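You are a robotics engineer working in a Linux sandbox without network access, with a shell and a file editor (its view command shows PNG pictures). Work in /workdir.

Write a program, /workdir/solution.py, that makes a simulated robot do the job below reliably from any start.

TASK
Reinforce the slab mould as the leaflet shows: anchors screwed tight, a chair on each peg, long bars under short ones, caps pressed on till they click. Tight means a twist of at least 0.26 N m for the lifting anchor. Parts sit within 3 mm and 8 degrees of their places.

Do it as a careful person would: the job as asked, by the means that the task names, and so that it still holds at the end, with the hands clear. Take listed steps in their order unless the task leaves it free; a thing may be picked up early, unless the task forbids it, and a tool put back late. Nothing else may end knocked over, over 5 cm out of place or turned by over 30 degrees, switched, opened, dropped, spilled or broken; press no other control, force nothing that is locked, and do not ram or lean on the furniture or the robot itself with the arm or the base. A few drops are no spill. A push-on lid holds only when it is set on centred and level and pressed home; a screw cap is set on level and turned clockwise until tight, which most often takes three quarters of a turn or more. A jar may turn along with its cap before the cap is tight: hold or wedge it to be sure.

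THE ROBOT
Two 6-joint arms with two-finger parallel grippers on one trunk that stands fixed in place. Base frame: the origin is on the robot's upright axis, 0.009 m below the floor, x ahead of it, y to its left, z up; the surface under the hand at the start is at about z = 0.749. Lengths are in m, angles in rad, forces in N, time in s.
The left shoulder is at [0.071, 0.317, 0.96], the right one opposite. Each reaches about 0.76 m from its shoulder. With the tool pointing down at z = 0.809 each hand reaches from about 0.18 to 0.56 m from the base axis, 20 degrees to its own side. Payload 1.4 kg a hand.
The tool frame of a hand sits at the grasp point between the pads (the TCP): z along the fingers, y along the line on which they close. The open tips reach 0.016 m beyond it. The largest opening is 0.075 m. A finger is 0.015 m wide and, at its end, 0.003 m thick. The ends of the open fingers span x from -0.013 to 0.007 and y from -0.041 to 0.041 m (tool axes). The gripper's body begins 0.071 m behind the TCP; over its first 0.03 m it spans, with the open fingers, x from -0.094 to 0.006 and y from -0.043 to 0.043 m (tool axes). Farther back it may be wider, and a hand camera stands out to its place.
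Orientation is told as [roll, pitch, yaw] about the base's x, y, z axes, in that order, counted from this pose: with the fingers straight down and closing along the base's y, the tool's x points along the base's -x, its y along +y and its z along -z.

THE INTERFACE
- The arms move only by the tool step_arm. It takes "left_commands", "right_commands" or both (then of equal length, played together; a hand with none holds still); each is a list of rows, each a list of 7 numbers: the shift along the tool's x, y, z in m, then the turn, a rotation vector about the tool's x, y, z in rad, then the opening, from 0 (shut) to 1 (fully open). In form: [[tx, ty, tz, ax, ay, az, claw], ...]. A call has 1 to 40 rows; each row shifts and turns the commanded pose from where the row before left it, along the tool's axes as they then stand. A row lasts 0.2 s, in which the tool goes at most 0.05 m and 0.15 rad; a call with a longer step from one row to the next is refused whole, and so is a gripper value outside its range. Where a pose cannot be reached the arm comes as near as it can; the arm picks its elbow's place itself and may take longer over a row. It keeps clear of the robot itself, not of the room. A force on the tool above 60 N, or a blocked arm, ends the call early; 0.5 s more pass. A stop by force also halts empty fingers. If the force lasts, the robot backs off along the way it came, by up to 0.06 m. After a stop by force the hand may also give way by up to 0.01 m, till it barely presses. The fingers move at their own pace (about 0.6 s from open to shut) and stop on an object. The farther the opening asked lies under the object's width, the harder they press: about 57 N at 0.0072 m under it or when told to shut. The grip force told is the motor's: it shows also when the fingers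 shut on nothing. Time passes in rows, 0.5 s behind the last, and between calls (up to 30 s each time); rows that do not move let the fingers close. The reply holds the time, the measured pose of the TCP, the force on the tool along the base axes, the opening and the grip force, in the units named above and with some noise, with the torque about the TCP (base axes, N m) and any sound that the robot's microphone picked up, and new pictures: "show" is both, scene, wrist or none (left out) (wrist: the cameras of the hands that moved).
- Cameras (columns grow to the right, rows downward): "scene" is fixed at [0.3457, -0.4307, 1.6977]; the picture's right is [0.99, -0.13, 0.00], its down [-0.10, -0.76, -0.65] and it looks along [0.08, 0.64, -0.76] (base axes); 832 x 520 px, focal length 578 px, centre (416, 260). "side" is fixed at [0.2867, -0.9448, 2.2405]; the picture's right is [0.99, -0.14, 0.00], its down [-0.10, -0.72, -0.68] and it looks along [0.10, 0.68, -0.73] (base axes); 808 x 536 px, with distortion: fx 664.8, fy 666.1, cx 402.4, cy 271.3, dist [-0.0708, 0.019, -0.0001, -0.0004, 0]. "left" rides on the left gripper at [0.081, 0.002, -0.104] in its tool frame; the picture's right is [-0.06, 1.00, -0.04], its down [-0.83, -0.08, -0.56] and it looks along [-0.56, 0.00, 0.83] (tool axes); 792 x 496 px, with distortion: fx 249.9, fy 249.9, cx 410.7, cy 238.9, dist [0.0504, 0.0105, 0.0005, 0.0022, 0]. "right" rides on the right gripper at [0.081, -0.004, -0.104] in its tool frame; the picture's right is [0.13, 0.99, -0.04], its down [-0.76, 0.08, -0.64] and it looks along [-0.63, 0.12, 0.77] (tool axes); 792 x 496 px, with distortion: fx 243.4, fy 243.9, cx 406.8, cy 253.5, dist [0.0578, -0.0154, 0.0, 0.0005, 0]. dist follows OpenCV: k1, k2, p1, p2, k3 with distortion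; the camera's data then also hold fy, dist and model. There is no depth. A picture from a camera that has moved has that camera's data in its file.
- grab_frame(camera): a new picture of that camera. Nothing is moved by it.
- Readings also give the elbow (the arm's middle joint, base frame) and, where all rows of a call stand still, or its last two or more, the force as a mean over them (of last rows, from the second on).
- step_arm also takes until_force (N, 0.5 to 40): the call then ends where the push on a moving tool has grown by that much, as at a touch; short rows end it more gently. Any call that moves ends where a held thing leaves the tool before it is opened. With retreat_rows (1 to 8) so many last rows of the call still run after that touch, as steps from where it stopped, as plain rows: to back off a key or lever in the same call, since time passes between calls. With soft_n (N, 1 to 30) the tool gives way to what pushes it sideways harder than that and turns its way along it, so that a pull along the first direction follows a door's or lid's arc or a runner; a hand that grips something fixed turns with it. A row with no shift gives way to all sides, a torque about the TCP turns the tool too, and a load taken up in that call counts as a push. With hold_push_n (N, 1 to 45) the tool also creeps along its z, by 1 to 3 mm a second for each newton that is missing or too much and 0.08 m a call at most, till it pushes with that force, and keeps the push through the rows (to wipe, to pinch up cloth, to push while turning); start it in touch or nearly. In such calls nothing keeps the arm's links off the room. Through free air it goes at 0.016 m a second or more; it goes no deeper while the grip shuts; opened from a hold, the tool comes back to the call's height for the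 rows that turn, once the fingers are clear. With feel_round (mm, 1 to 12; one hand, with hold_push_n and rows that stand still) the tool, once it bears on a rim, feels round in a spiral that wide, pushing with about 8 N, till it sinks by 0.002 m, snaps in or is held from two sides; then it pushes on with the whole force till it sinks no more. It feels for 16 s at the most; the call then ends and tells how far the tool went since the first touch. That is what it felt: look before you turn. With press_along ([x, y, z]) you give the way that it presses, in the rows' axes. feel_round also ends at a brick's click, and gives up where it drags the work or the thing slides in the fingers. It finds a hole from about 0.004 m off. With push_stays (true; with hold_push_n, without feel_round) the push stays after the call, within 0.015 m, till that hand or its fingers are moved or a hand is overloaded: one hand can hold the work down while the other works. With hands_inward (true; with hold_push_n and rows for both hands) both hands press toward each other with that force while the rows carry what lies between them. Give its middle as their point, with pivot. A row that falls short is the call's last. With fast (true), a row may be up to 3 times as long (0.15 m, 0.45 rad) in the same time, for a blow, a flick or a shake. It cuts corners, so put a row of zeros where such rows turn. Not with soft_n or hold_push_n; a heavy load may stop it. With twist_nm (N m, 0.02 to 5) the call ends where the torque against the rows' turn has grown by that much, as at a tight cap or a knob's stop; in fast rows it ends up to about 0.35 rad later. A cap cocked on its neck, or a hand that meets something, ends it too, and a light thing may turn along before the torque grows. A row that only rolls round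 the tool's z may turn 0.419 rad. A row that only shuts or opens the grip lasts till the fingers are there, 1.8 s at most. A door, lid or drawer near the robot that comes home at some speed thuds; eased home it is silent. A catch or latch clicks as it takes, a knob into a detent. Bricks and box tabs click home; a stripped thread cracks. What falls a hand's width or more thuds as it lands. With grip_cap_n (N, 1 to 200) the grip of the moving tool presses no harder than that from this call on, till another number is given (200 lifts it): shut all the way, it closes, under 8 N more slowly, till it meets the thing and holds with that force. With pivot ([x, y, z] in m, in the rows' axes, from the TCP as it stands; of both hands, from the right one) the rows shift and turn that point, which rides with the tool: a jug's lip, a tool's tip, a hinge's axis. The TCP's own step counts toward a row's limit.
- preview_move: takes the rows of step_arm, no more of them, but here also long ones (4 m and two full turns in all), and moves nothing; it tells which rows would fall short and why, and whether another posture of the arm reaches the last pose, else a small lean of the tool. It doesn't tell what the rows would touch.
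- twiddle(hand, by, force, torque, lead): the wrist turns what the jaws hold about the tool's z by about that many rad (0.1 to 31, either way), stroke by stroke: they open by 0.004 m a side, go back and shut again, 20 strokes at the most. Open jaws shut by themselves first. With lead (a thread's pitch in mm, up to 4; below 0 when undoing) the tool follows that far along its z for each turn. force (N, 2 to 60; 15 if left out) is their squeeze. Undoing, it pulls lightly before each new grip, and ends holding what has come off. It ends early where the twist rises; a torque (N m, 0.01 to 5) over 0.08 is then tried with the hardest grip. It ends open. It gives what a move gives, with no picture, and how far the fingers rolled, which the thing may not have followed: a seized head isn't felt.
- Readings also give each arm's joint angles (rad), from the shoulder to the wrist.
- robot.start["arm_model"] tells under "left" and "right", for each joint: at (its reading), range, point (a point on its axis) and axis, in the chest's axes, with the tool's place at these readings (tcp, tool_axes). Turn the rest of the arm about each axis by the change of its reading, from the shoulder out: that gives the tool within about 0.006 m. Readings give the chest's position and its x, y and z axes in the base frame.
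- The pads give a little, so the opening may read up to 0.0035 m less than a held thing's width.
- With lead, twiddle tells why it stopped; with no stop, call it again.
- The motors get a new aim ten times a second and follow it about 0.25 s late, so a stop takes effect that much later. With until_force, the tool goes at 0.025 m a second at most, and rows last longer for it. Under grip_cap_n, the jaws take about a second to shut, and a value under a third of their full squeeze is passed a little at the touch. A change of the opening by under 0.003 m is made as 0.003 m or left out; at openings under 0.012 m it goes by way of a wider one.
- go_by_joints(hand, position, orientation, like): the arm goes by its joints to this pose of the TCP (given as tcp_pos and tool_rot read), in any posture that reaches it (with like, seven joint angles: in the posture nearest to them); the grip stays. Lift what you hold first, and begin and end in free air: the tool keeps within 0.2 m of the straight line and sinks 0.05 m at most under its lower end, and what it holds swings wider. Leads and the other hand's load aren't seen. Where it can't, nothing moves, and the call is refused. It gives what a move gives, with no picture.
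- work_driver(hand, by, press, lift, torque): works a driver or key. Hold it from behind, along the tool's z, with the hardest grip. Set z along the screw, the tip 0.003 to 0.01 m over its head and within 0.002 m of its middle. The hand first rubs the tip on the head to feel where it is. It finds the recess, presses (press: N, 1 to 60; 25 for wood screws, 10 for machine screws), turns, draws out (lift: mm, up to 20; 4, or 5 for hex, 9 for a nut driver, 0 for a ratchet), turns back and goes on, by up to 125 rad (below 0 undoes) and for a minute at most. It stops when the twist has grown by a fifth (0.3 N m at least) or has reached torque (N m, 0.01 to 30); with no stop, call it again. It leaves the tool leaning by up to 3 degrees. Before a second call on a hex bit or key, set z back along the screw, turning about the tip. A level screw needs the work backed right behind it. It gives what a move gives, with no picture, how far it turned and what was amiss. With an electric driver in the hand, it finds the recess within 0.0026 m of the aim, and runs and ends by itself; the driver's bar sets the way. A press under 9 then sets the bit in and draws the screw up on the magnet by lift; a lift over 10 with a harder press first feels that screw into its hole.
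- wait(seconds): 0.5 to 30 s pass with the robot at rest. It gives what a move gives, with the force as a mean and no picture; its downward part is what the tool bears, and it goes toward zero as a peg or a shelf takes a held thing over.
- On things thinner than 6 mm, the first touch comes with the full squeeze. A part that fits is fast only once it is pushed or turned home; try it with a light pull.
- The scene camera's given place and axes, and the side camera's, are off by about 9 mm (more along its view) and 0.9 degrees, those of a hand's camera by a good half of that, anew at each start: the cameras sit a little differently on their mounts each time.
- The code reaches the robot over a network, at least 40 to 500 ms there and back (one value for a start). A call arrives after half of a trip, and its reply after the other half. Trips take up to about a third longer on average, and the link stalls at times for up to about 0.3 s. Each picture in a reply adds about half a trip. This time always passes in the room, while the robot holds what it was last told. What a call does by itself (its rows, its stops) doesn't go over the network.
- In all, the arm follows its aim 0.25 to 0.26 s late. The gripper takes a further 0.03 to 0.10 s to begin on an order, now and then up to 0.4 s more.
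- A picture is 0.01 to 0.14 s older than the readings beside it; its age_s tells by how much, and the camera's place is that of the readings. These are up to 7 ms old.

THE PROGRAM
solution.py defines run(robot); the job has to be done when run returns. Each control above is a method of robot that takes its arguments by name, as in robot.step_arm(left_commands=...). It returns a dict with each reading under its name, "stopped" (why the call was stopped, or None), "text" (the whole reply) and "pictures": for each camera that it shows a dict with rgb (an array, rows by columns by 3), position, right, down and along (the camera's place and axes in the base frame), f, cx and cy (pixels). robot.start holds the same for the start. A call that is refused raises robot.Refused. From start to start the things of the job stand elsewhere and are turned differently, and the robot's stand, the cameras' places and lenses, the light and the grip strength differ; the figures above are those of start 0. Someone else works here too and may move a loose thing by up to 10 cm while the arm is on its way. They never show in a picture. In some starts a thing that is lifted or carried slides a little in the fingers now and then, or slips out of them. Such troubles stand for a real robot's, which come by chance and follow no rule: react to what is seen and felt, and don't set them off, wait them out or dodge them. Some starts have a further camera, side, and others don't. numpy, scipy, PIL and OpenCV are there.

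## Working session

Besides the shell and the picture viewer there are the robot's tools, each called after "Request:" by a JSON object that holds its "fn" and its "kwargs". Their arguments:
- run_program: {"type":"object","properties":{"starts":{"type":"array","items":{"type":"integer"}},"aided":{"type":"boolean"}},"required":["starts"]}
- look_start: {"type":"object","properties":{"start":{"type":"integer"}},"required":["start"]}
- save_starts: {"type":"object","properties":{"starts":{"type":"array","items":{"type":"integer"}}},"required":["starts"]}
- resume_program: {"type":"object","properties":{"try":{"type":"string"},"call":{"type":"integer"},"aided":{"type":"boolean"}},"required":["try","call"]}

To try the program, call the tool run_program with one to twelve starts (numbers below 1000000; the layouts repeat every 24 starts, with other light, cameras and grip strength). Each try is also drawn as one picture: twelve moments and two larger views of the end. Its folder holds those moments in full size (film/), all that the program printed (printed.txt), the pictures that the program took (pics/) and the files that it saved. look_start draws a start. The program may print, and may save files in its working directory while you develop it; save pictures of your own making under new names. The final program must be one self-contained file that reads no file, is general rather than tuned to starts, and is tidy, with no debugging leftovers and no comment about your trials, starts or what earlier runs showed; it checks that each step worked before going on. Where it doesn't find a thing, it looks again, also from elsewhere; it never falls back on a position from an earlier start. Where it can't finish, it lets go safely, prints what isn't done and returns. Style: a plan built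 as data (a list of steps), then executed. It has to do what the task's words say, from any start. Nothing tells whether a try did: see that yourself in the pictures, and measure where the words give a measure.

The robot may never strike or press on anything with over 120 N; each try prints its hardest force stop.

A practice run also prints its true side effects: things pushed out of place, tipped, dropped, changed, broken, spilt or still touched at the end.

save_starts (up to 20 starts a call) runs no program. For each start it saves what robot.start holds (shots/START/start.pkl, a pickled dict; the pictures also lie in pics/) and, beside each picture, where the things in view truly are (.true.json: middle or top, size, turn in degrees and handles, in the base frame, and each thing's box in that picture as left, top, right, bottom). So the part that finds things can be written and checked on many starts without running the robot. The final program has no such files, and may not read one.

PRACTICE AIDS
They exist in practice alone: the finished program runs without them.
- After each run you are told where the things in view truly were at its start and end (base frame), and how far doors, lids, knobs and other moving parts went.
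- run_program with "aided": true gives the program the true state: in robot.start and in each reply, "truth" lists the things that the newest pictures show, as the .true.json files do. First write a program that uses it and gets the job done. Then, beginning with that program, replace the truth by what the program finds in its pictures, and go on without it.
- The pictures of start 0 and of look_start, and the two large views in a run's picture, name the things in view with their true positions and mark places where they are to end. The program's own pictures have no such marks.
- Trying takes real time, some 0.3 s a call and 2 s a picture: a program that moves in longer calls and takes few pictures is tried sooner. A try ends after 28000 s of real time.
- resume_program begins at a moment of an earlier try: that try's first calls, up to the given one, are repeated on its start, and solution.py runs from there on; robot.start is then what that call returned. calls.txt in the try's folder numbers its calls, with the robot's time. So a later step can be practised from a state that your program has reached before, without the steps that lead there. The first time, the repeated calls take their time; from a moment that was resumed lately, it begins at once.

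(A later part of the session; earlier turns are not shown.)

View /workdir/v/a.png

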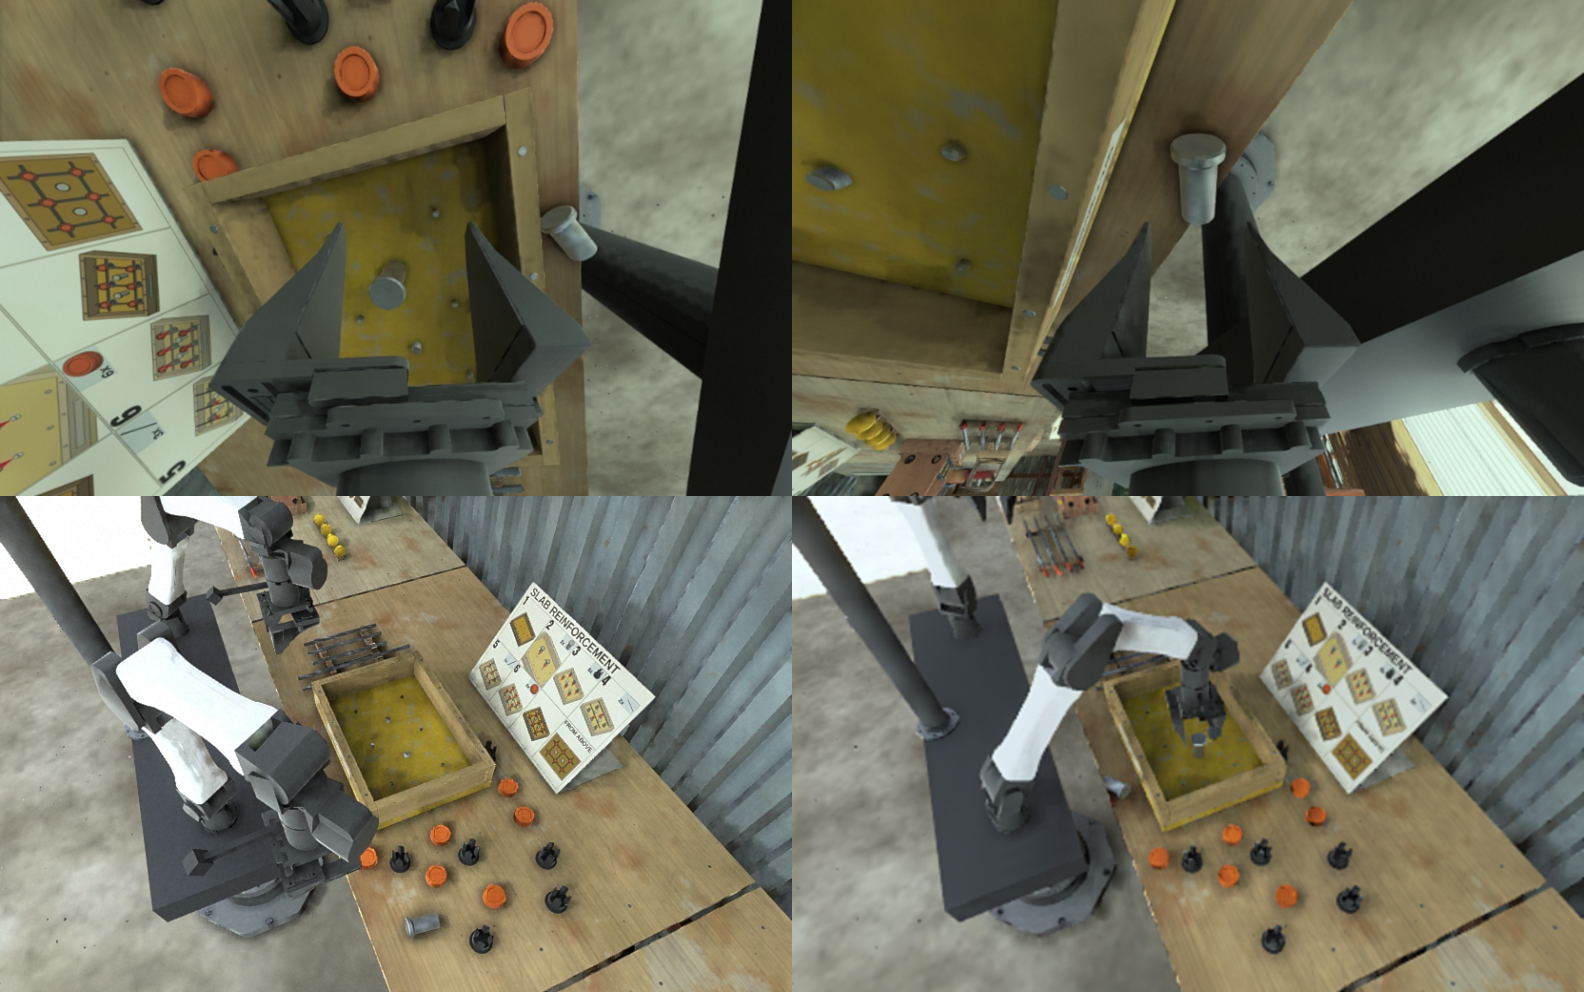

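```bash
cd /workdir && python - <<'E'
import cv2,numpy as np
R='runs/056_start421/'
def L(f): return cv2.imread(R+f)
def fit(im): return cv2.resize(im,(792,496))
a=L('pics/000_side.png'); b=L('pics/000_right.png'); c=L('film/01_77s.png'); d=L('film/02_123s.png')
cv2.imwrite('v/a.png',np.vstack([np.hstack([fit(a),fit(b)]),np.hstack([fit(c),fit(d)])]))
E
grep -n "def " src/s8b_hands.py src/s8a_planning.py src/s9_job.py
```

```text
src/s8b_hands.py:12:def misfit(thing, pose):
src/s8b_hands.py:21:def pinched(hold):
src/s8b_hands.py:29:def ends_met(bar, sights):
src/s8b_hands.py:49:def looseness(view):
src/s8b_hands.py:54:def about(point, angles):
src/s8b_hands.py:62:    def register(self, view):
src/s8b_hands.py:77:    def sight(self, view, part, span):
src/s8b_hands.py:95:    def inspect(self, part, views=()):
src/s8b_hands.py:117:    def check_hold(self, view):
src/s8b_hands.py:146:    def __init__(self, rig, bench):
src/s8b_hands.py:150:    def aim(self, arm, joints, last, push=0.0, way=-UP):
src/s8b_hands.py:156:    def servo(self, arm, tool, push=0.0, look=False):
src/s8b_hands.py:169:    def settle(self, arm, tool, within, point=(0, 0, 0.01)):
src/s8b_hands.py:178:    def grip(self, arm, opening):
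src/s8b_hands.py:183:    def approach(self, touch):
src/s8b_hands.py:210:    def grasp(self, touch):
src/s8b_hands.py:216:    def pick_up(self, touch):
src/s8b_hands.py:225:    def wiggle_loose(self, arm, start):
src/s8b_hands.py:238:    def drag(self, touch):
src/s8b_hands.py:255:    def shove(self, touch):
src/s8b_hands.py:272:    def lay_aside(self, arm):
src/s8b_hands.py:277:    def take(self, arm, part):
src/s8b_hands.py:289:    def let_go(self, arm):
src/s8b_hands.py:294:    def lift(self, arm, look=True):
src/s8b_hands.py:302:    def carry(self, arm, target, exact):
src/s8b_hands.py:324:    def seat(self, arm, target):
src/s8b_hands.py:344:    def set_down(self, arm, target):
src/s8b_hands.py:356:    def stroke(self, arm, anchor):
src/s8b_hands.py:365:        def turned():
src/s8b_hands.py:377:    def comes_off(self, arm):
src/s8b_hands.py:387:    def screw(self, anchor, goal):
src/s8b_hands.py:416:    def press(self, cap):
src/s8a_planning.py:13:def holds_of(part):
src/s8a_planning.py:38:def raised(tools, height):
src/s8a_planning.py:44:def slant(tools):
src/s8a_planning.py:49:def strain(joints):
src/s8a_planning.py:78:def cheapest(options):
src/s8a_planning.py:85:    def __init__(self, arms, bench):
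src/s8a_planning.py:91:    def limits(self):
src/s8a_planning.py:99:    def balls(self, arm, part, margin=LEAST_MARGIN):
src/s8a_planning.py:103:    def opening(self, arm, part, tool):
src/s8a_planning.py:110:    def misgiving(self, tools):
src/s8a_planning.py:114:    def burden(self, part, pose):
src/s8a_planning.py:122:    def exposure(self, part, pose):
src/s8a_planning.py:127:    def costs(self, arm, tools, balls, but, steep=True):
src/s8a_planning.py:144:    def reach(self, arm, part, pose, holds, sweep=0):
src/s8a_planning.py:154:    def best_sweep(self, arm, part, pose, holds, sweeps):
src/s8a_planning.py:162:    def stages(self, part, tilts, count):
src/s8a_planning.py:178:    def perches(self, bar, count):
src/s8a_planning.py:189:    def berths(self, bar):
src/s8a_planning.py:195:    def stretch(self, points):
src/s8a_planning.py:199:    def next_leg(self, parts, goal):
src/s8a_planning.py:205:        def table(thing, pose, arms, holds):
src/s8a_planning.py:233:    def put_away(self, arm):
src/s8a_planning.py:253:    def breed(self, touch, propose, bounds):
src/s8a_planning.py:280:    def awkward_grasps(self, part):
src/s8a_planning.py:289:        def propose(spin, pitch, lean, along, inset, aside):
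src/s8a_planning.py:303:    def ways_out(self, part):
src/s8a_planning.py:324:    def drags(self, part, way, cost):
src/s8a_planning.py:329:        def propose(azimuth, tilt, yaw, *place):
src/s8a_planning.py:342:    def shoves(self, part, way, cost):
src/s8a_planning.py:362:    def last_resort(self, part):
src/s9_job.py:10:    def __str__(self):
src/s9_job.py:23:def bench_cells(bench):
src/s9_job.py:28:def survey(rig, postures):
src/s9_job.py:51:def unseen(bench, views, cells):
src/s9_job.py:56:def sits(part, pose):
src/s9_job.py:62:def is_set_on(part, goal):
src/s9_job.py:73:    def __init__(self, rig, bench):
src/s9_job.py:80:    def to_do(self):
src/s9_job.py:83:    def search(self, kinds, views, around=None):
src/s9_job.py:102:    def find_again(self, kind, around):
src/s9_job.py:111:    def measure(self, part, pose, view):
src/s9_job.py:119:    def fetch(self, touch):
src/s9_job.py:129:    def rescue(self, parts):
src/s9_job.py:143:    def advance(self, parts, step):
src/s9_job.py:174:    def fasten(self, part, step):
src/s9_job.py:193:    def is_centred(self, part, step):
src/s9_job.py:198:    def accept(self, part, step):
src/s9_job.py:205:    def recover(self, trouble):
src/s9_job.py:220:    def review(self):
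src/s9_job.py:231:    def goal_of(self, step):
src/s9_job.py:240:    def attempt(self, step):
src/s9_job.py:267:    def withdraw(self):
src/s9_job.py:274:    def persist(self, action, attempts):
src/s9_job.py:293:    def do(self, step):
src/s9_job.py:297:def prepare(rig, swings=(0, 0.15, -0.15)):
src/s9_job.py:310:def run(robot):
```

View /workdir/v/a.png

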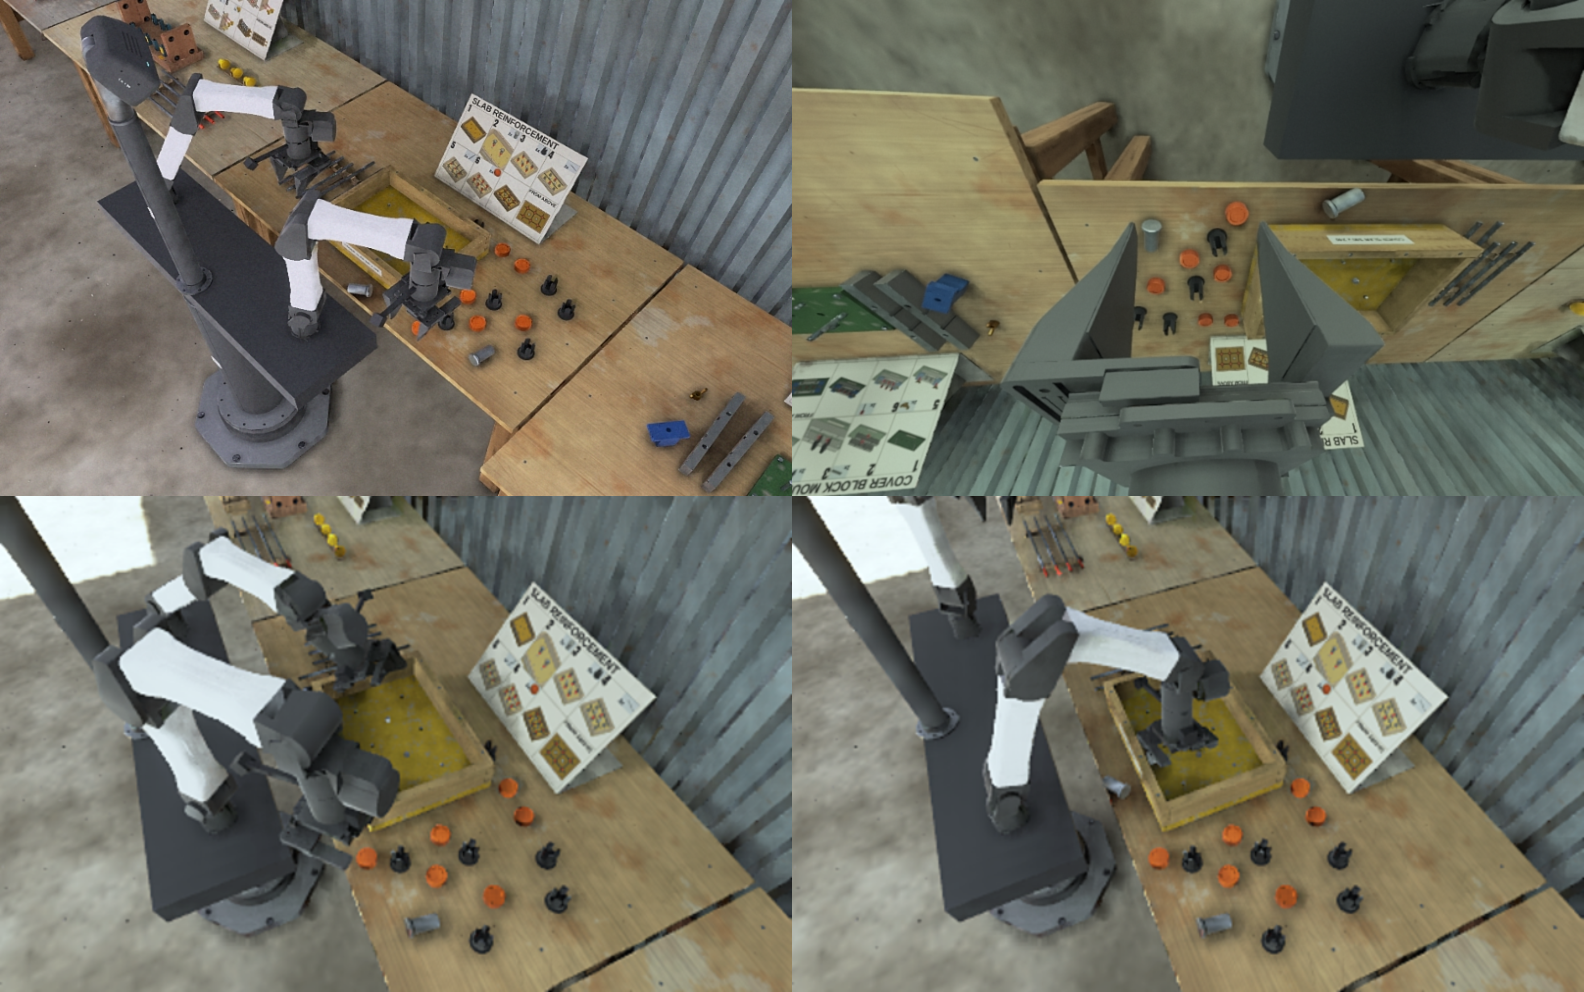

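```bash
cd /workdir && cat runs/056_start421/pics/193_right.json; echo; cat src/s8b_hands.py | grep -v "# DEBUG"
```

```text
{"position": [0.3189, -0.3132, 0.9139], "right": [-0.8477, -0.5305, -0.0021], "down": [-0.38, 0.6045, 0.7002], "along": [-0.3702, 0.5943, -0.714], "f": 226.3, "cx": 411.1, "cy": 248.1, "fy": 227.0, "dist": [0.0209, -0.003, 0.0016, 0.0001, 0], "model": "radial", "age_s": 0.05}
# ---------------------------------------------------------------------------- handling parts

ENTRY = {ANCHOR: 2, CHAIR: 8, CAP: 5, LONG_BAR: 26, SHORT_BAR: 16}
PROUD = {ANCHOR: 7, CHAIR: 0, CAP: 3.4, LONG_BAR: 0, SHORT_BAR: 0}
THREAD_PITCH, TIGHT_TORQUE = 1.75, 0.5
CAP_FORCE, GREATEST_LAG = 49, 0.2
LEAST_RISE = 0.02
NUDGE = np.array([[4, 16, 0], [12, 11, 0], [4, 0, 0]]) * MM
WIGGLES = [side * angle * joint for angle in (0.12, 0.2, 0.3, 0.3) for joint in np.eye(6)[3:] for side in (1, -1)]


def misfit(thing, pose):
    """The step from a thing to the nearest twin of a pose."""
    twins = pose @ thing.kind.twins
    step = difference(thing.pose, twins[np.argmax((twins[:, :3, :3] * thing.pose[:3, :3]).sum((1, 2)))])
    if thing.kind is not CHAIR:
        step[3:] -= thing.axis * (step[3:] @ thing.axis)
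    return step


def pinched(hold):
    """The pose into which closing pads push a part: its axis midway between them, and in line if it nearly was."""
    axis = hold[:3, 2]
    flat = unit(axis * [1, abs(axis[1]) > 0.15, 1])
    contact = hold[:3, 3] + axis * ((0.008 * UP - hold[:3, 3]) @ axis)
    return nudged(shift(*contact * [1, 0, 1]), np.r_[0, 0, 0, np.cross(axis, flat)]) @ shift(*-contact) @ hold


def ends_met(bar, sights):
    """A bar slid along its axis till its ends lie where its grey gives way to the background.

    The more obliquely an end is seen, the shorter it looks and the less it counts.
    """
    radius, _, half = bar.solid.half
    offsets, slide, total = np.arange(-48, 49) / 4 * MM, np.zeros(3), 0.05
    for (view, mask), way in itertools.product(sights, (bar.axis, -bar.axis)):
        towards = unit(view.eye - bar.middle - half * way)
        slope, side = towards @ way, unit(np.cross(way, towards))
        rim = bar.middle + half * way + np.sign(slope) * radius * np.cross(way, side)
        pixels = view.project(rim + np.outer(np.arange(-2, 3) * MM, side)[:, None] + np.outer(offsets, way))
        if sample(mask, pixels[:, 20:-20], False).all() and -0.75 < slope < 0.45:
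            (miss,), (rise,) = edge_offsets(tint(view.colour(pixels).mean(0), 0, 2)[None], offsets, np.positive)
            weight = (rise > 0.08) / (0.4 + 2 * abs(slope)) ** 2
            slide, total = slide + weight * (miss + 0.003 * max(-slope, 1.5 * slope)) * way, total + weight
    return replace(bar, pose=shift(*slide / total) @ bar.pose)


def looseness(view):
    """How many times less exact than usual the camera's pose is, which grows as the elbow straightens."""
    return 1 + 5 * max(0.9 - view.joints[2], 0)


def about(point, angles):
    """Turns about the upright through a point."""
    return shift(*point) @ turn(2, angles) @ shift(*-point)


class Eyes(Mover):
    """Measures parts on the bench, in the hand and in the mould."""

    def register(self, view):
        """Correct a view, and its arm while it stays near, by the mould's floor and the parts fixed on it."""
        bench, loose = self.bench, looseness(view)
        floor = view.cover([apply(bench.mould.pose, grid([-1, 1], [-1, 1], [0]) * [*INNER + 6, 0] * bench.size)])
        covered = grow(view.cover([solid.corners for solid in bench.solids()]), 4)
        marks = [(part, view, bench.unhidden(view, part, part)) for part in bench.fixed if part.kind not in BARS]
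        marks.append((bench.mould, view, view.clear & floor & (1 - covered)))
        spread, spans = np.repeat([0.001, 0.002, 0], [3, 3, 1]) * loose, np.geomspace(3 + loose, 1.5, 5)
        seen = replace(bench.mould, pose=view.tool).fitted([], spread, np.eye(3), spans, marks)
        if seen.match > 0.45 and seen.seen > 200 and norm(view.tool[:3, 3] - bench.mould.middle) < 0.3:
            view.arm.drift = view.tool @ inv(seen.pose) @ view.arm.drift
            view.place(np.zeros(6))
        return view

    def sight(self, view, part, span):
        """A resting part as one view shows it, sought within so many millimetres."""
        spread, axes = freedom(part, span * MM / 2, span / 100 * (part.kind is CHAIR or abs(part.axis[2]) < 0.9))
        spread[2], spread[4] = 0.0003 * looseness(view) ** 1.5, 0
        sights = [(view, self.bench.unhidden(view, part, part))]
        seen = max((part.fitted(sights, spread, axes, np.geomspace(first, 1.5, 6)) for first in (3, span)),
                   key=lambda fit: fit.match)
        for offset in ring(0.8 * span * MM, 0)[::4] if seen.match < 0.7 else []:
            fit = replace(part, pose=shift(*offset) @ part.pose).fitted(sights, spread, axes, np.geomspace(5, 1.5, 6))
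            seen = fit if fit.match > seen.match + 0.05 else seen
        if part.kind in BARS:
            seen = ends_met(seen, sights)
        elif part.kind is CAP:
            seen = faced(sights, seen)
        return seen

    def inspect(self, part, views=()):
        """Measure a part's whole pose from three sides; a bar is looked at squarely, end by end."""
        views, corners = list(views), part.solid.corners
        for end in np.split(corners, 2) if part.kind in BARS else []:
            views.append(self.register(self.look_at(end[::6], square_to=part.axis)))
        while len(views) < 3:
            views.append(self.register(self.look_at(corners[::6], unlike=views)))
        sights = [(view, self.bench.unhidden(view, part, part)) for view in views]
        spread = [0.004] * 3 + [0.06, 0.06, 0.15 * (part.kind is CHAIR), 0]
        seen = max((part.fitted(sights, spread, part.pose[:3, :3], np.geomspace(span, 1.5, 7)) for span in (4, 12)),
                   key=lambda fit: fit.match)
        if part.kind in BARS:
            rough = ends_sought(self.bench, sights, seen)
            seen = ends_met(seen if norm(rough.middle - seen.middle) < 0.007 else rough, sights)
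        elif part.kind is CAP:
            seen = faced(sights, seen)
        if seen.match < 0.42:
            raise Lost(part)
        part.move(seen.pose)

    def check_hold(self, view):
        """See how the held part lies in the fingers.

        The outline of a ribbed bar tells little of its depth and pitch, so these change only on strong evidence.
        """
        arm, part = view.arm, view.arm.held
        part.move(view.tool @ arm.hold)
        sights = [(view, self.bench.unhidden(view, part, part))]
        closing = view.tool[:3, 1]
        axes = np.c_[np.cross(closing, part.axis), closing, part.axis]
        spin = 0.06 * (part.kind is CHAIR)
        give, enough, gain = (0.25, 0.3, 0.3) if part.kind in BARS else (1, 0.65, 0.08)
        seen = part.fitted(sights, [give * MM, 0.0007, MM, 0.015, 0.03 * give, spin, 0], axes, (4, 3, 2, 1.5, 1.5))
        for swing in sorted(np.arange(-6, 7) / 4, key=abs):
            if seen.match > (enough if swing else enough + 0.15):
                break
            guess = replace(part, pose=view.tool @ shift(z=0.008) @ turn(1, swing) @ shift(z=-0.008) @ arm.hold)
            fit = guess.fitted(sights, [0.005, 0.002, 0.005, 0.1, 0.2, 4 * spin, 0], axes, (9, 6, 4, 3, 2, 1.5, 1.5))
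            seen = fit if fit.match > seen.match + gain + 0.1 * abs(swing) and fit.seen > 60 else seen
        if seen.match > 0.45 and seen.seen > 30:
            part.move(seen.pose)
            arm.hold = inv(view.tool) @ seen.pose


class Hands(Eyes):
    """Picks parts up, seats them, screws and presses."""

    def __init__(self, rig, bench):
        super().__init__(rig, bench)
        self.planner = Planner(rig.arms, bench)

    def aim(self, arm, joints, last, push=0.0, way=-UP):
        """The command that brings soft joints from the last angles to new ones against their friction, and pushes."""
        force = push * way + UP * (WEIGHT[arm.held.kind] if arm.held else 0)
        give = force @ jacobian(joints, shift(z=0.012))[:3] / STIFFNESS
        return np.clip(joints + arm.bias + np.tanh((joints - last) / 0.002) * FRICTION + give, JOINT_LOW, JOINT_HIGH)

    def servo(self, arm, tool, push=0.0, look=False):
        """One step of bringing the tool exactly to a pose nearby."""
        joints = arm.joints_for(tool)
        if joint_room(joints) < -0.03:
            raise Trouble(f"the {arm.name} hand can't reach its pose")
        views = self.follow(arm, [self.aim(arm, joints, arm.links, push)], look=look)
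        if not push:
            arm.bias = np.clip(arm.bias + 0.5 * (joints - arm.links), -BIAS_LIMIT, BIAS_LIMIT)
        if not push and norm((arm.tool - tool)[:3, 3]) > 0.018:
            raise Trouble(f"the {arm.name} hand has met something")
        return views[0] if look else None

    def settle(self, arm, tool, within, point=(0, 0, 0.01)):
        """Servo till a point in the tool's frame is near its place, above all sideways. Returns its miss."""
        for _ in range(5):
            self.servo(arm, tool)
            miss = apply(arm.tool, point) - apply(tool, point)
            if norm(miss * [1, 1, 0.4]) < within:
                break
        return miss

    def grip(self, arm, opening):
        """Move the fingers while the arm presses on nothing."""
        arm.opening = opening
        self.follow(arm, [self.aim(arm, arm.motors, arm.motors)], rest=2)

    def approach(self, touch):
        """Look at a part from just above and reach down to it. Returns the tool's pose for the part as seen."""
        arm, part, tool = touch.arm, touch.part, touch.tool
        on_part = inv(part.pose) @ tool
        self.planner.failed.append(tool)
        for hidden in (False, True):
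            arm.opening = self.planner.opening(arm, part, tool) if touch.opening is None else touch.opening
            view = self.register(self.go(arm, arm.joints_for(raised(tool, HOVER)), look=True)[0])
            seen = part if hidden else self.sight(view, part, 12)
            if hidden or seen.match > 0.5 and seen.seen > 70:
                break
            self.inspect(part)
        part.move(seen.pose)
        if norm((part.pose @ on_part - tool)[:3, 3]) > 0.004 * (1 + looseness(view)):
            self.planner.failed.pop()
            raise Trouble(f"the {part.kind.name} has moved")
        if self.bench.clearance((part.pose @ on_part)[None], self.balls(arm), part)[0] < -0.002:
            raise Trouble(f"the hand lacks room at the {part.kind.name}")
        for height in (0.045, 0.03, 0.016, 0.006):
            view = self.servo(arm, raised(part.pose @ on_part, height), look=height == 0.016 and arm.links[2] < 0.9)
            seen = view and self.sight(view, part, 6)
            if seen and seen.match > 0.6 and seen.seen > 70:
                part.move(seen.pose)
            if height == 0.016 and touch.cost > 1:
                self.settle(arm, raised(part.pose @ on_part, height), 0.001)
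        return part.pose @ on_part

    def grasp(self, touch):
        if norm(self.settle(touch.arm, self.approach(touch), 0.0015)) > 0.004:
            raise Trouble(f"the fingers don't get round the {touch.part.kind.name}")
        self.take(touch.arm, touch.part)
        self.planner.failed.pop()

    def pick_up(self, touch):
        """Grasp a part, lift it and see how it is held."""
        self.grasp(touch)
        arm, start = touch.arm, touch.arm.tool
        view = self.lift(arm)
        if arm.tool[2, 3] < start[2, 3] + LEAST_RISE and arm.force[2] < -8:
            view = self.wiggle_loose(arm, start)
        self.check_hold(view)

    def wiggle_loose(self, arm, start):
        """Work a part that sticks loose under a steady pull, or else let it go. Returns the view of it in the hand."""
        part, pulling = arm.held, self.aim(arm, arm.links, arm.links, push=-18)
        for wiggle in WIGGLES:
            self.follow(arm, [np.clip(pulling + wiggle, JOINT_LOW, JOINT_HIGH)])
            if arm.tool[2, 3] > start[2, 3] + LEAST_RISE:
                return self.follow(arm, [pulling], look=True)[0]
        self.servo(arm, start)
        self.let_go(arm)
        self.planner.failed.append(start)
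        raise Trouble(f"the {part.kind.name} is stuck")

    def drag(self, touch):
        """Slide a part over the bench with the fingertips pressed on its top."""
        arm, part, tool = touch.arm, touch.part, self.approach(touch)
        push = 3.5 + WEIGHT[part.kind]
        self.settle(arm, raised(tool, 0.002), 0.0015)
        self.servo(arm, tool, push)
        joints = arm.joints_for(shift(*np.outer(touch.drag, np.linspace(0, 1, 8))) @ tool)
        joints = joints[joint_room(joints) > -0.03]
        way = 0.4 * unit(touch.drag) - UP
        self.follow(arm, [self.aim(arm, b, a, push, way) for a, b in zip([joints[0], *joints], joints)], pace=0.2)
        part.move(shift(*touch.drag) @ part.pose)
        self.grip(arm, 0)
        if arm.gap > 0.002:
            self.grip(arm, arm.gap + 0.005)
        self.lift(arm, look=False)

    def shove(self, touch):
        """Nudge a part along with the end of a bar, from the left and the right in turn, and put the bar back."""
        arm, upright = touch.arm, touch.tool @ inv(touch.stick.tool) @ touch.stick.part.pose
        self.planner.failed.append(touch.tool)
        self.pick_up(touch.stick)
        tool = upright @ inv(arm.hold)
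        nudges = [NUDGE * [1, (-1) ** k, 1] + [ahead, 0, 0]
                  for k, ahead in enumerate(np.arange(0, norm(touch.drag), 0.004))]
        steps = np.vstack([np.outer([0.05, 0.02, 0], UP), apply(turn(2, heading(touch.drag)), np.vstack(nudges))])
        joints = arm.joints_for(shift(*steps.T) @ tool)
        joints = joints[np.cumprod(joint_room(joints) > -0.03) > 0]
        self.go(arm, joints[0])
        self.follow(arm, [self.aim(arm, b, a) for a, b in zip(joints, joints[1:])], pace=0.2)
        touch.part.move(shift(*touch.drag) @ touch.part.pose)
        self.lay_aside(arm)

    def lay_aside(self, arm):
        """Draw the held part back from what it touches, and put it down out of the way."""
        self.check_hold(self.lift(arm))
        self.set_down(arm, self.planner.put_away(arm).target)

    def take(self, arm, part):
        """Shut the fingers on the part that is between them."""
        opening = arm.opening
        self.grip(arm, 0)
        narrow, wide = WIDTHS[part.kind][0] * part.size, 2 * part.solid.half[0]
        if not narrow - 0.004 < arm.gap < wide + 0.003:
            self.grip(arm, opening)
            raise Lost(part)
        arm.held, arm.hold = part, pinched(inv(arm.tool) @ part.pose)
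        self.planner.origins.append(replace(part))

    def let_go(self, arm):
        self.rig.command(arm, self.aim(arm, arm.motors, arm.motors, WEIGHT[arm.held.kind] / 2))
        part, arm.held = arm.held, None
        self.grip(arm, self.planner.opening(arm, part, arm.tool))

    def lift(self, arm, look=True):
        """Draw the hand straight up, as far as it goes. Returns the view from there."""
        joints = arm.joints_for(raised(arm.tool, np.array([0, 0.006, 0.018, 0.034, HOVER - 0.005])))
        joints = np.vstack([arm.links, joints[joint_room(joints) > -0.03]])
        arm.bias = np.zeros(6)
        views = self.follow(arm, [self.aim(arm, b, a) for a, b in zip(joints, joints[1:])] or [arm.motors], look=look)
        return views[0] if look else None

    def carry(self, arm, target, exact):
        """Bring the held part to just above a target. Returns the twin of it that the part is turned to."""
        part = arm.held
        sweeps = range(16, 3, -2) if exact and part.kind is ANCHOR else [0]
        cost, tool, _ = self.planner.best_sweep(arm, part, target, arm.hold[None], sweeps)
        if cost == np.inf:
            raise Trouble(f"the {part.kind.name} is held so that it can't be put there")
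        target = tool @ arm.hold
        self.planner.failed.append(tool)
        view = self.go(arm, arm.joints_for(raised(tool, HOVER)), look=True)[0]
        lowest = (ENTRY[part.kind] * exact + 7) * part.size
        for heights in ((OVERHEAD - 0.002, lowest + 0.008, lowest), ()):
            part.move(view.tool @ arm.hold)
            self.check_hold(self.register(view))
            if np.abs(difference(tool, target @ inv(arm.hold)) / np.repeat([0.005, 0.12], 3)).max() > 1:
                self.planner.failed.pop()
                raise Trouble(f"the {part.kind.name} has slid in the fingers")
            for height in heights:
                view = self.servo(arm, shift(z=height) @ target @ inv(arm.hold), look=height == lowest)
        self.planner.failed.pop()
        return target

    def seat(self, arm, target):
        """Lower the held part into its seat, trying beside it where it doesn't go in. Returns whether it went in."""
        part = arm.held
        entry = ENTRY[part.kind] * part.size
        foot = apply(arm.hold, -UP * part.solid.half[2] * (part.kind not in BARS))
        for offset in np.vstack([np.zeros((2, 3)), ring(0.0016, 0)[[0, 12, 4, 16, 8, 20]]]):
            tool = shift(*offset) @ target @ inv(arm.hold)
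            self.settle(arm, shift(z=entry + 0.003) @ tool, 0.0008, foot)
            self.servo(arm, shift(z=entry - 0.003) @ tool, push=0.5)
            if part.kind in BARS:
                self.servo(arm, shift(z=0.006) @ tool)
                miss = self.settle(arm, shift(z=0.001) @ tool, 0.001, foot) - 0.004 * UP
            else:
                self.servo(arm, shift(z=-0.002) @ tool, push=3)
                miss = apply(arm.tool, foot) - apply(tool, foot)
            if miss[2] < (0.0007 if part.kind is CAP else 0.0025):
                return True
        return False

    def set_down(self, arm, target):
        """Put the held part on the bench top or the mould's floor."""
        part, target = arm.held, self.carry(arm, target, exact=False)
        for height, push in ((0.002, 0.1), (-0.002, 1)):
            self.servo(arm, shift(z=height) @ target @ inv(arm.hold), push)
        part.move(target)
        self.let_go(arm)
        part.move(part.settled())
        view = self.lift(arm, look=part.kind in BARS)
        if view:
            self.inspect(part, [self.register(view)])

    def stroke(self, arm, anchor):
        """Turn the held anchor clockwise as far as the arm can. Returns the angle, and whether it is tight."""
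        start, step = arm.tool, 0.05
        tools = about(anchor.middle, -step * np.arange(70)) @ start
        free = self.planner.costs(arm, tools, self.planner.balls(arm, anchor), anchor) < 3
        tools = tools[:np.argmin(np.r_[[True] * 3, free[3:], False])]
        joints = arm.joints_for(tools[::2])
        path = [self.aim(arm, b, a, 3) for a, b in zip(joints, joints[1:])]

        def turned():
            return (heading(start[:3, 1]) - heading(arm.tool[:3, 1]) + 1) % (2 * PI) - 1

        stop, _ = self.rig.play({arm: path}, twist_nm=0.7 * TIGHT_TORQUE)
        for tool in tools[max(int(turned() / step), 0) + 1:][:12] if stop else []:
            self.servo(arm, tool, push=2)
            if arm.torque[2] > TIGHT_TORQUE:
                break
        return turned(), arm.torque[2] > TIGHT_TORQUE

    def comes_off(self, arm):
        """Whether the held part follows a light pull upward."""
        tool = arm.tool
        self.servo(arm, tool, push=-7)
        free = arm.tool[2, 3] - tool[2, 3] > 0.007
        if not free:
            self.servo(arm, tool, push=2)
        return free

    def screw(self, anchor, goal):
        """Screw an anchor that stands on its stud down till it is tight, stroke by stroke."""
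        holds, own = holds_of(anchor)
        holds, total = holds[(holds[:, 2, 2] < -0.8) & (own == 0)], 0.0
        while total < 2 * PI * (PROUD[ANCHOR] / THREAD_PITCH + 3):
            options = [(*self.planner.best_sweep(arm, anchor, anchor.pose, holds, range(16, 3, -2)), arm)
                       for arm in self.rig.arms if self.rig.carrier in (arm, None)]
            cost, tool, sweep, arm = min(options, key=lambda option: option[0])
            if cost == np.inf:
                raise Trouble("the anchor can't be reached for turning")
            if not arm.held:
                self.grasp(Touch(arm, anchor, tool, 0))
            elif total:
                self.let_go(arm)
                back = arm.joints_for(about(anchor.middle, np.arange(-sweep, 1) * 2 * PI / ANCHOR.spins) @ tool)
                self.follow(arm, back[np.argmin(norm(back - arm.links, axis=1)):], pace=1.5, fast=True)
                self.servo(arm, tool)
                self.take(arm, anchor)
            turned, tight = self.stroke(arm, anchor)
            if total < 1 and self.comes_off(arm):
                self.planner.failed.append(tool)
                raise Trouble("the anchor's thread has not caught")
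            total += max(turned, 0.5)
            proud = anchor.middle[2] - goal[2, 3] - THREAD_PITCH * anchor.size * turned / (2 * PI)
            anchor.move(shift(z=max(proud, 0)) @ goal)
            if tight:
                return
        raise Trouble("the anchor does not get tight")

    def press(self, cap):
        """Press a cap down with the shut fingertips, harder and harder till it clicks.

        The push leans a little toward the line from the wrist, which is the arm's softest joint.
        """
        top = cap.middle + UP * (cap.solid.half[2] - 0.002)
        azimuth, tilt = grid(np.arange(-6, 7) / 4, np.arange(0.08, 0.8, 0.03)).T
        options = []
        for arm in self.rig.arms:
            tools = (shift(*top) @ turn(2, heading(top - arm.base[:3, 3]) + azimuth) @ turn(1, PI - tilt)
                     @ shift(z=-FINGER[0, 2]))
            cost = self.planner.costs(arm, tools, hand_balls(arm, 0, 0), cap) + np.abs(azimuth) + 8 * np.abs(tilt - 0.2)
            options.append((cost.min(), arm, tools[cost.argmin()]))
        cost, arm, tool = min(options, key=lambda option: option[0])
        if cost == np.inf:
            raise Trouble("the cap can't be reached for pressing")
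        arm.opening = 0
        self.register(self.go(arm, arm.joints_for(raised(tool, 0.03)), look=True)[0])
        for height in (0.018, 0.009, 0.003):
            self.servo(arm, raised(tool, height))
        lean = unit(tool[:3, :3] @ (WRIST_TO_TCP + WRIST_LINK * UP)) * [1, 1, 0]
        way, joints, commands = lean * min(1, 0.28 / norm(lean)) - UP, arm.joints_for(tool), [arm.command]
        for push in range(3, 2 * CAP_FORCE, 6):
            commands.append(self.aim(arm, joints, arm.links, push, way))
            if self.rig.clicked or arm.force[2] > CAP_FORCE or (
                    norm((forward(commands[-1]) - forward(arm.motors))[:3, 3]) > GREATEST_LAG):
                break
            self.follow(arm, commands[-1:])
        self.follow(arm, commands[-2::-1])
        self.lift(arm, look=False)
```

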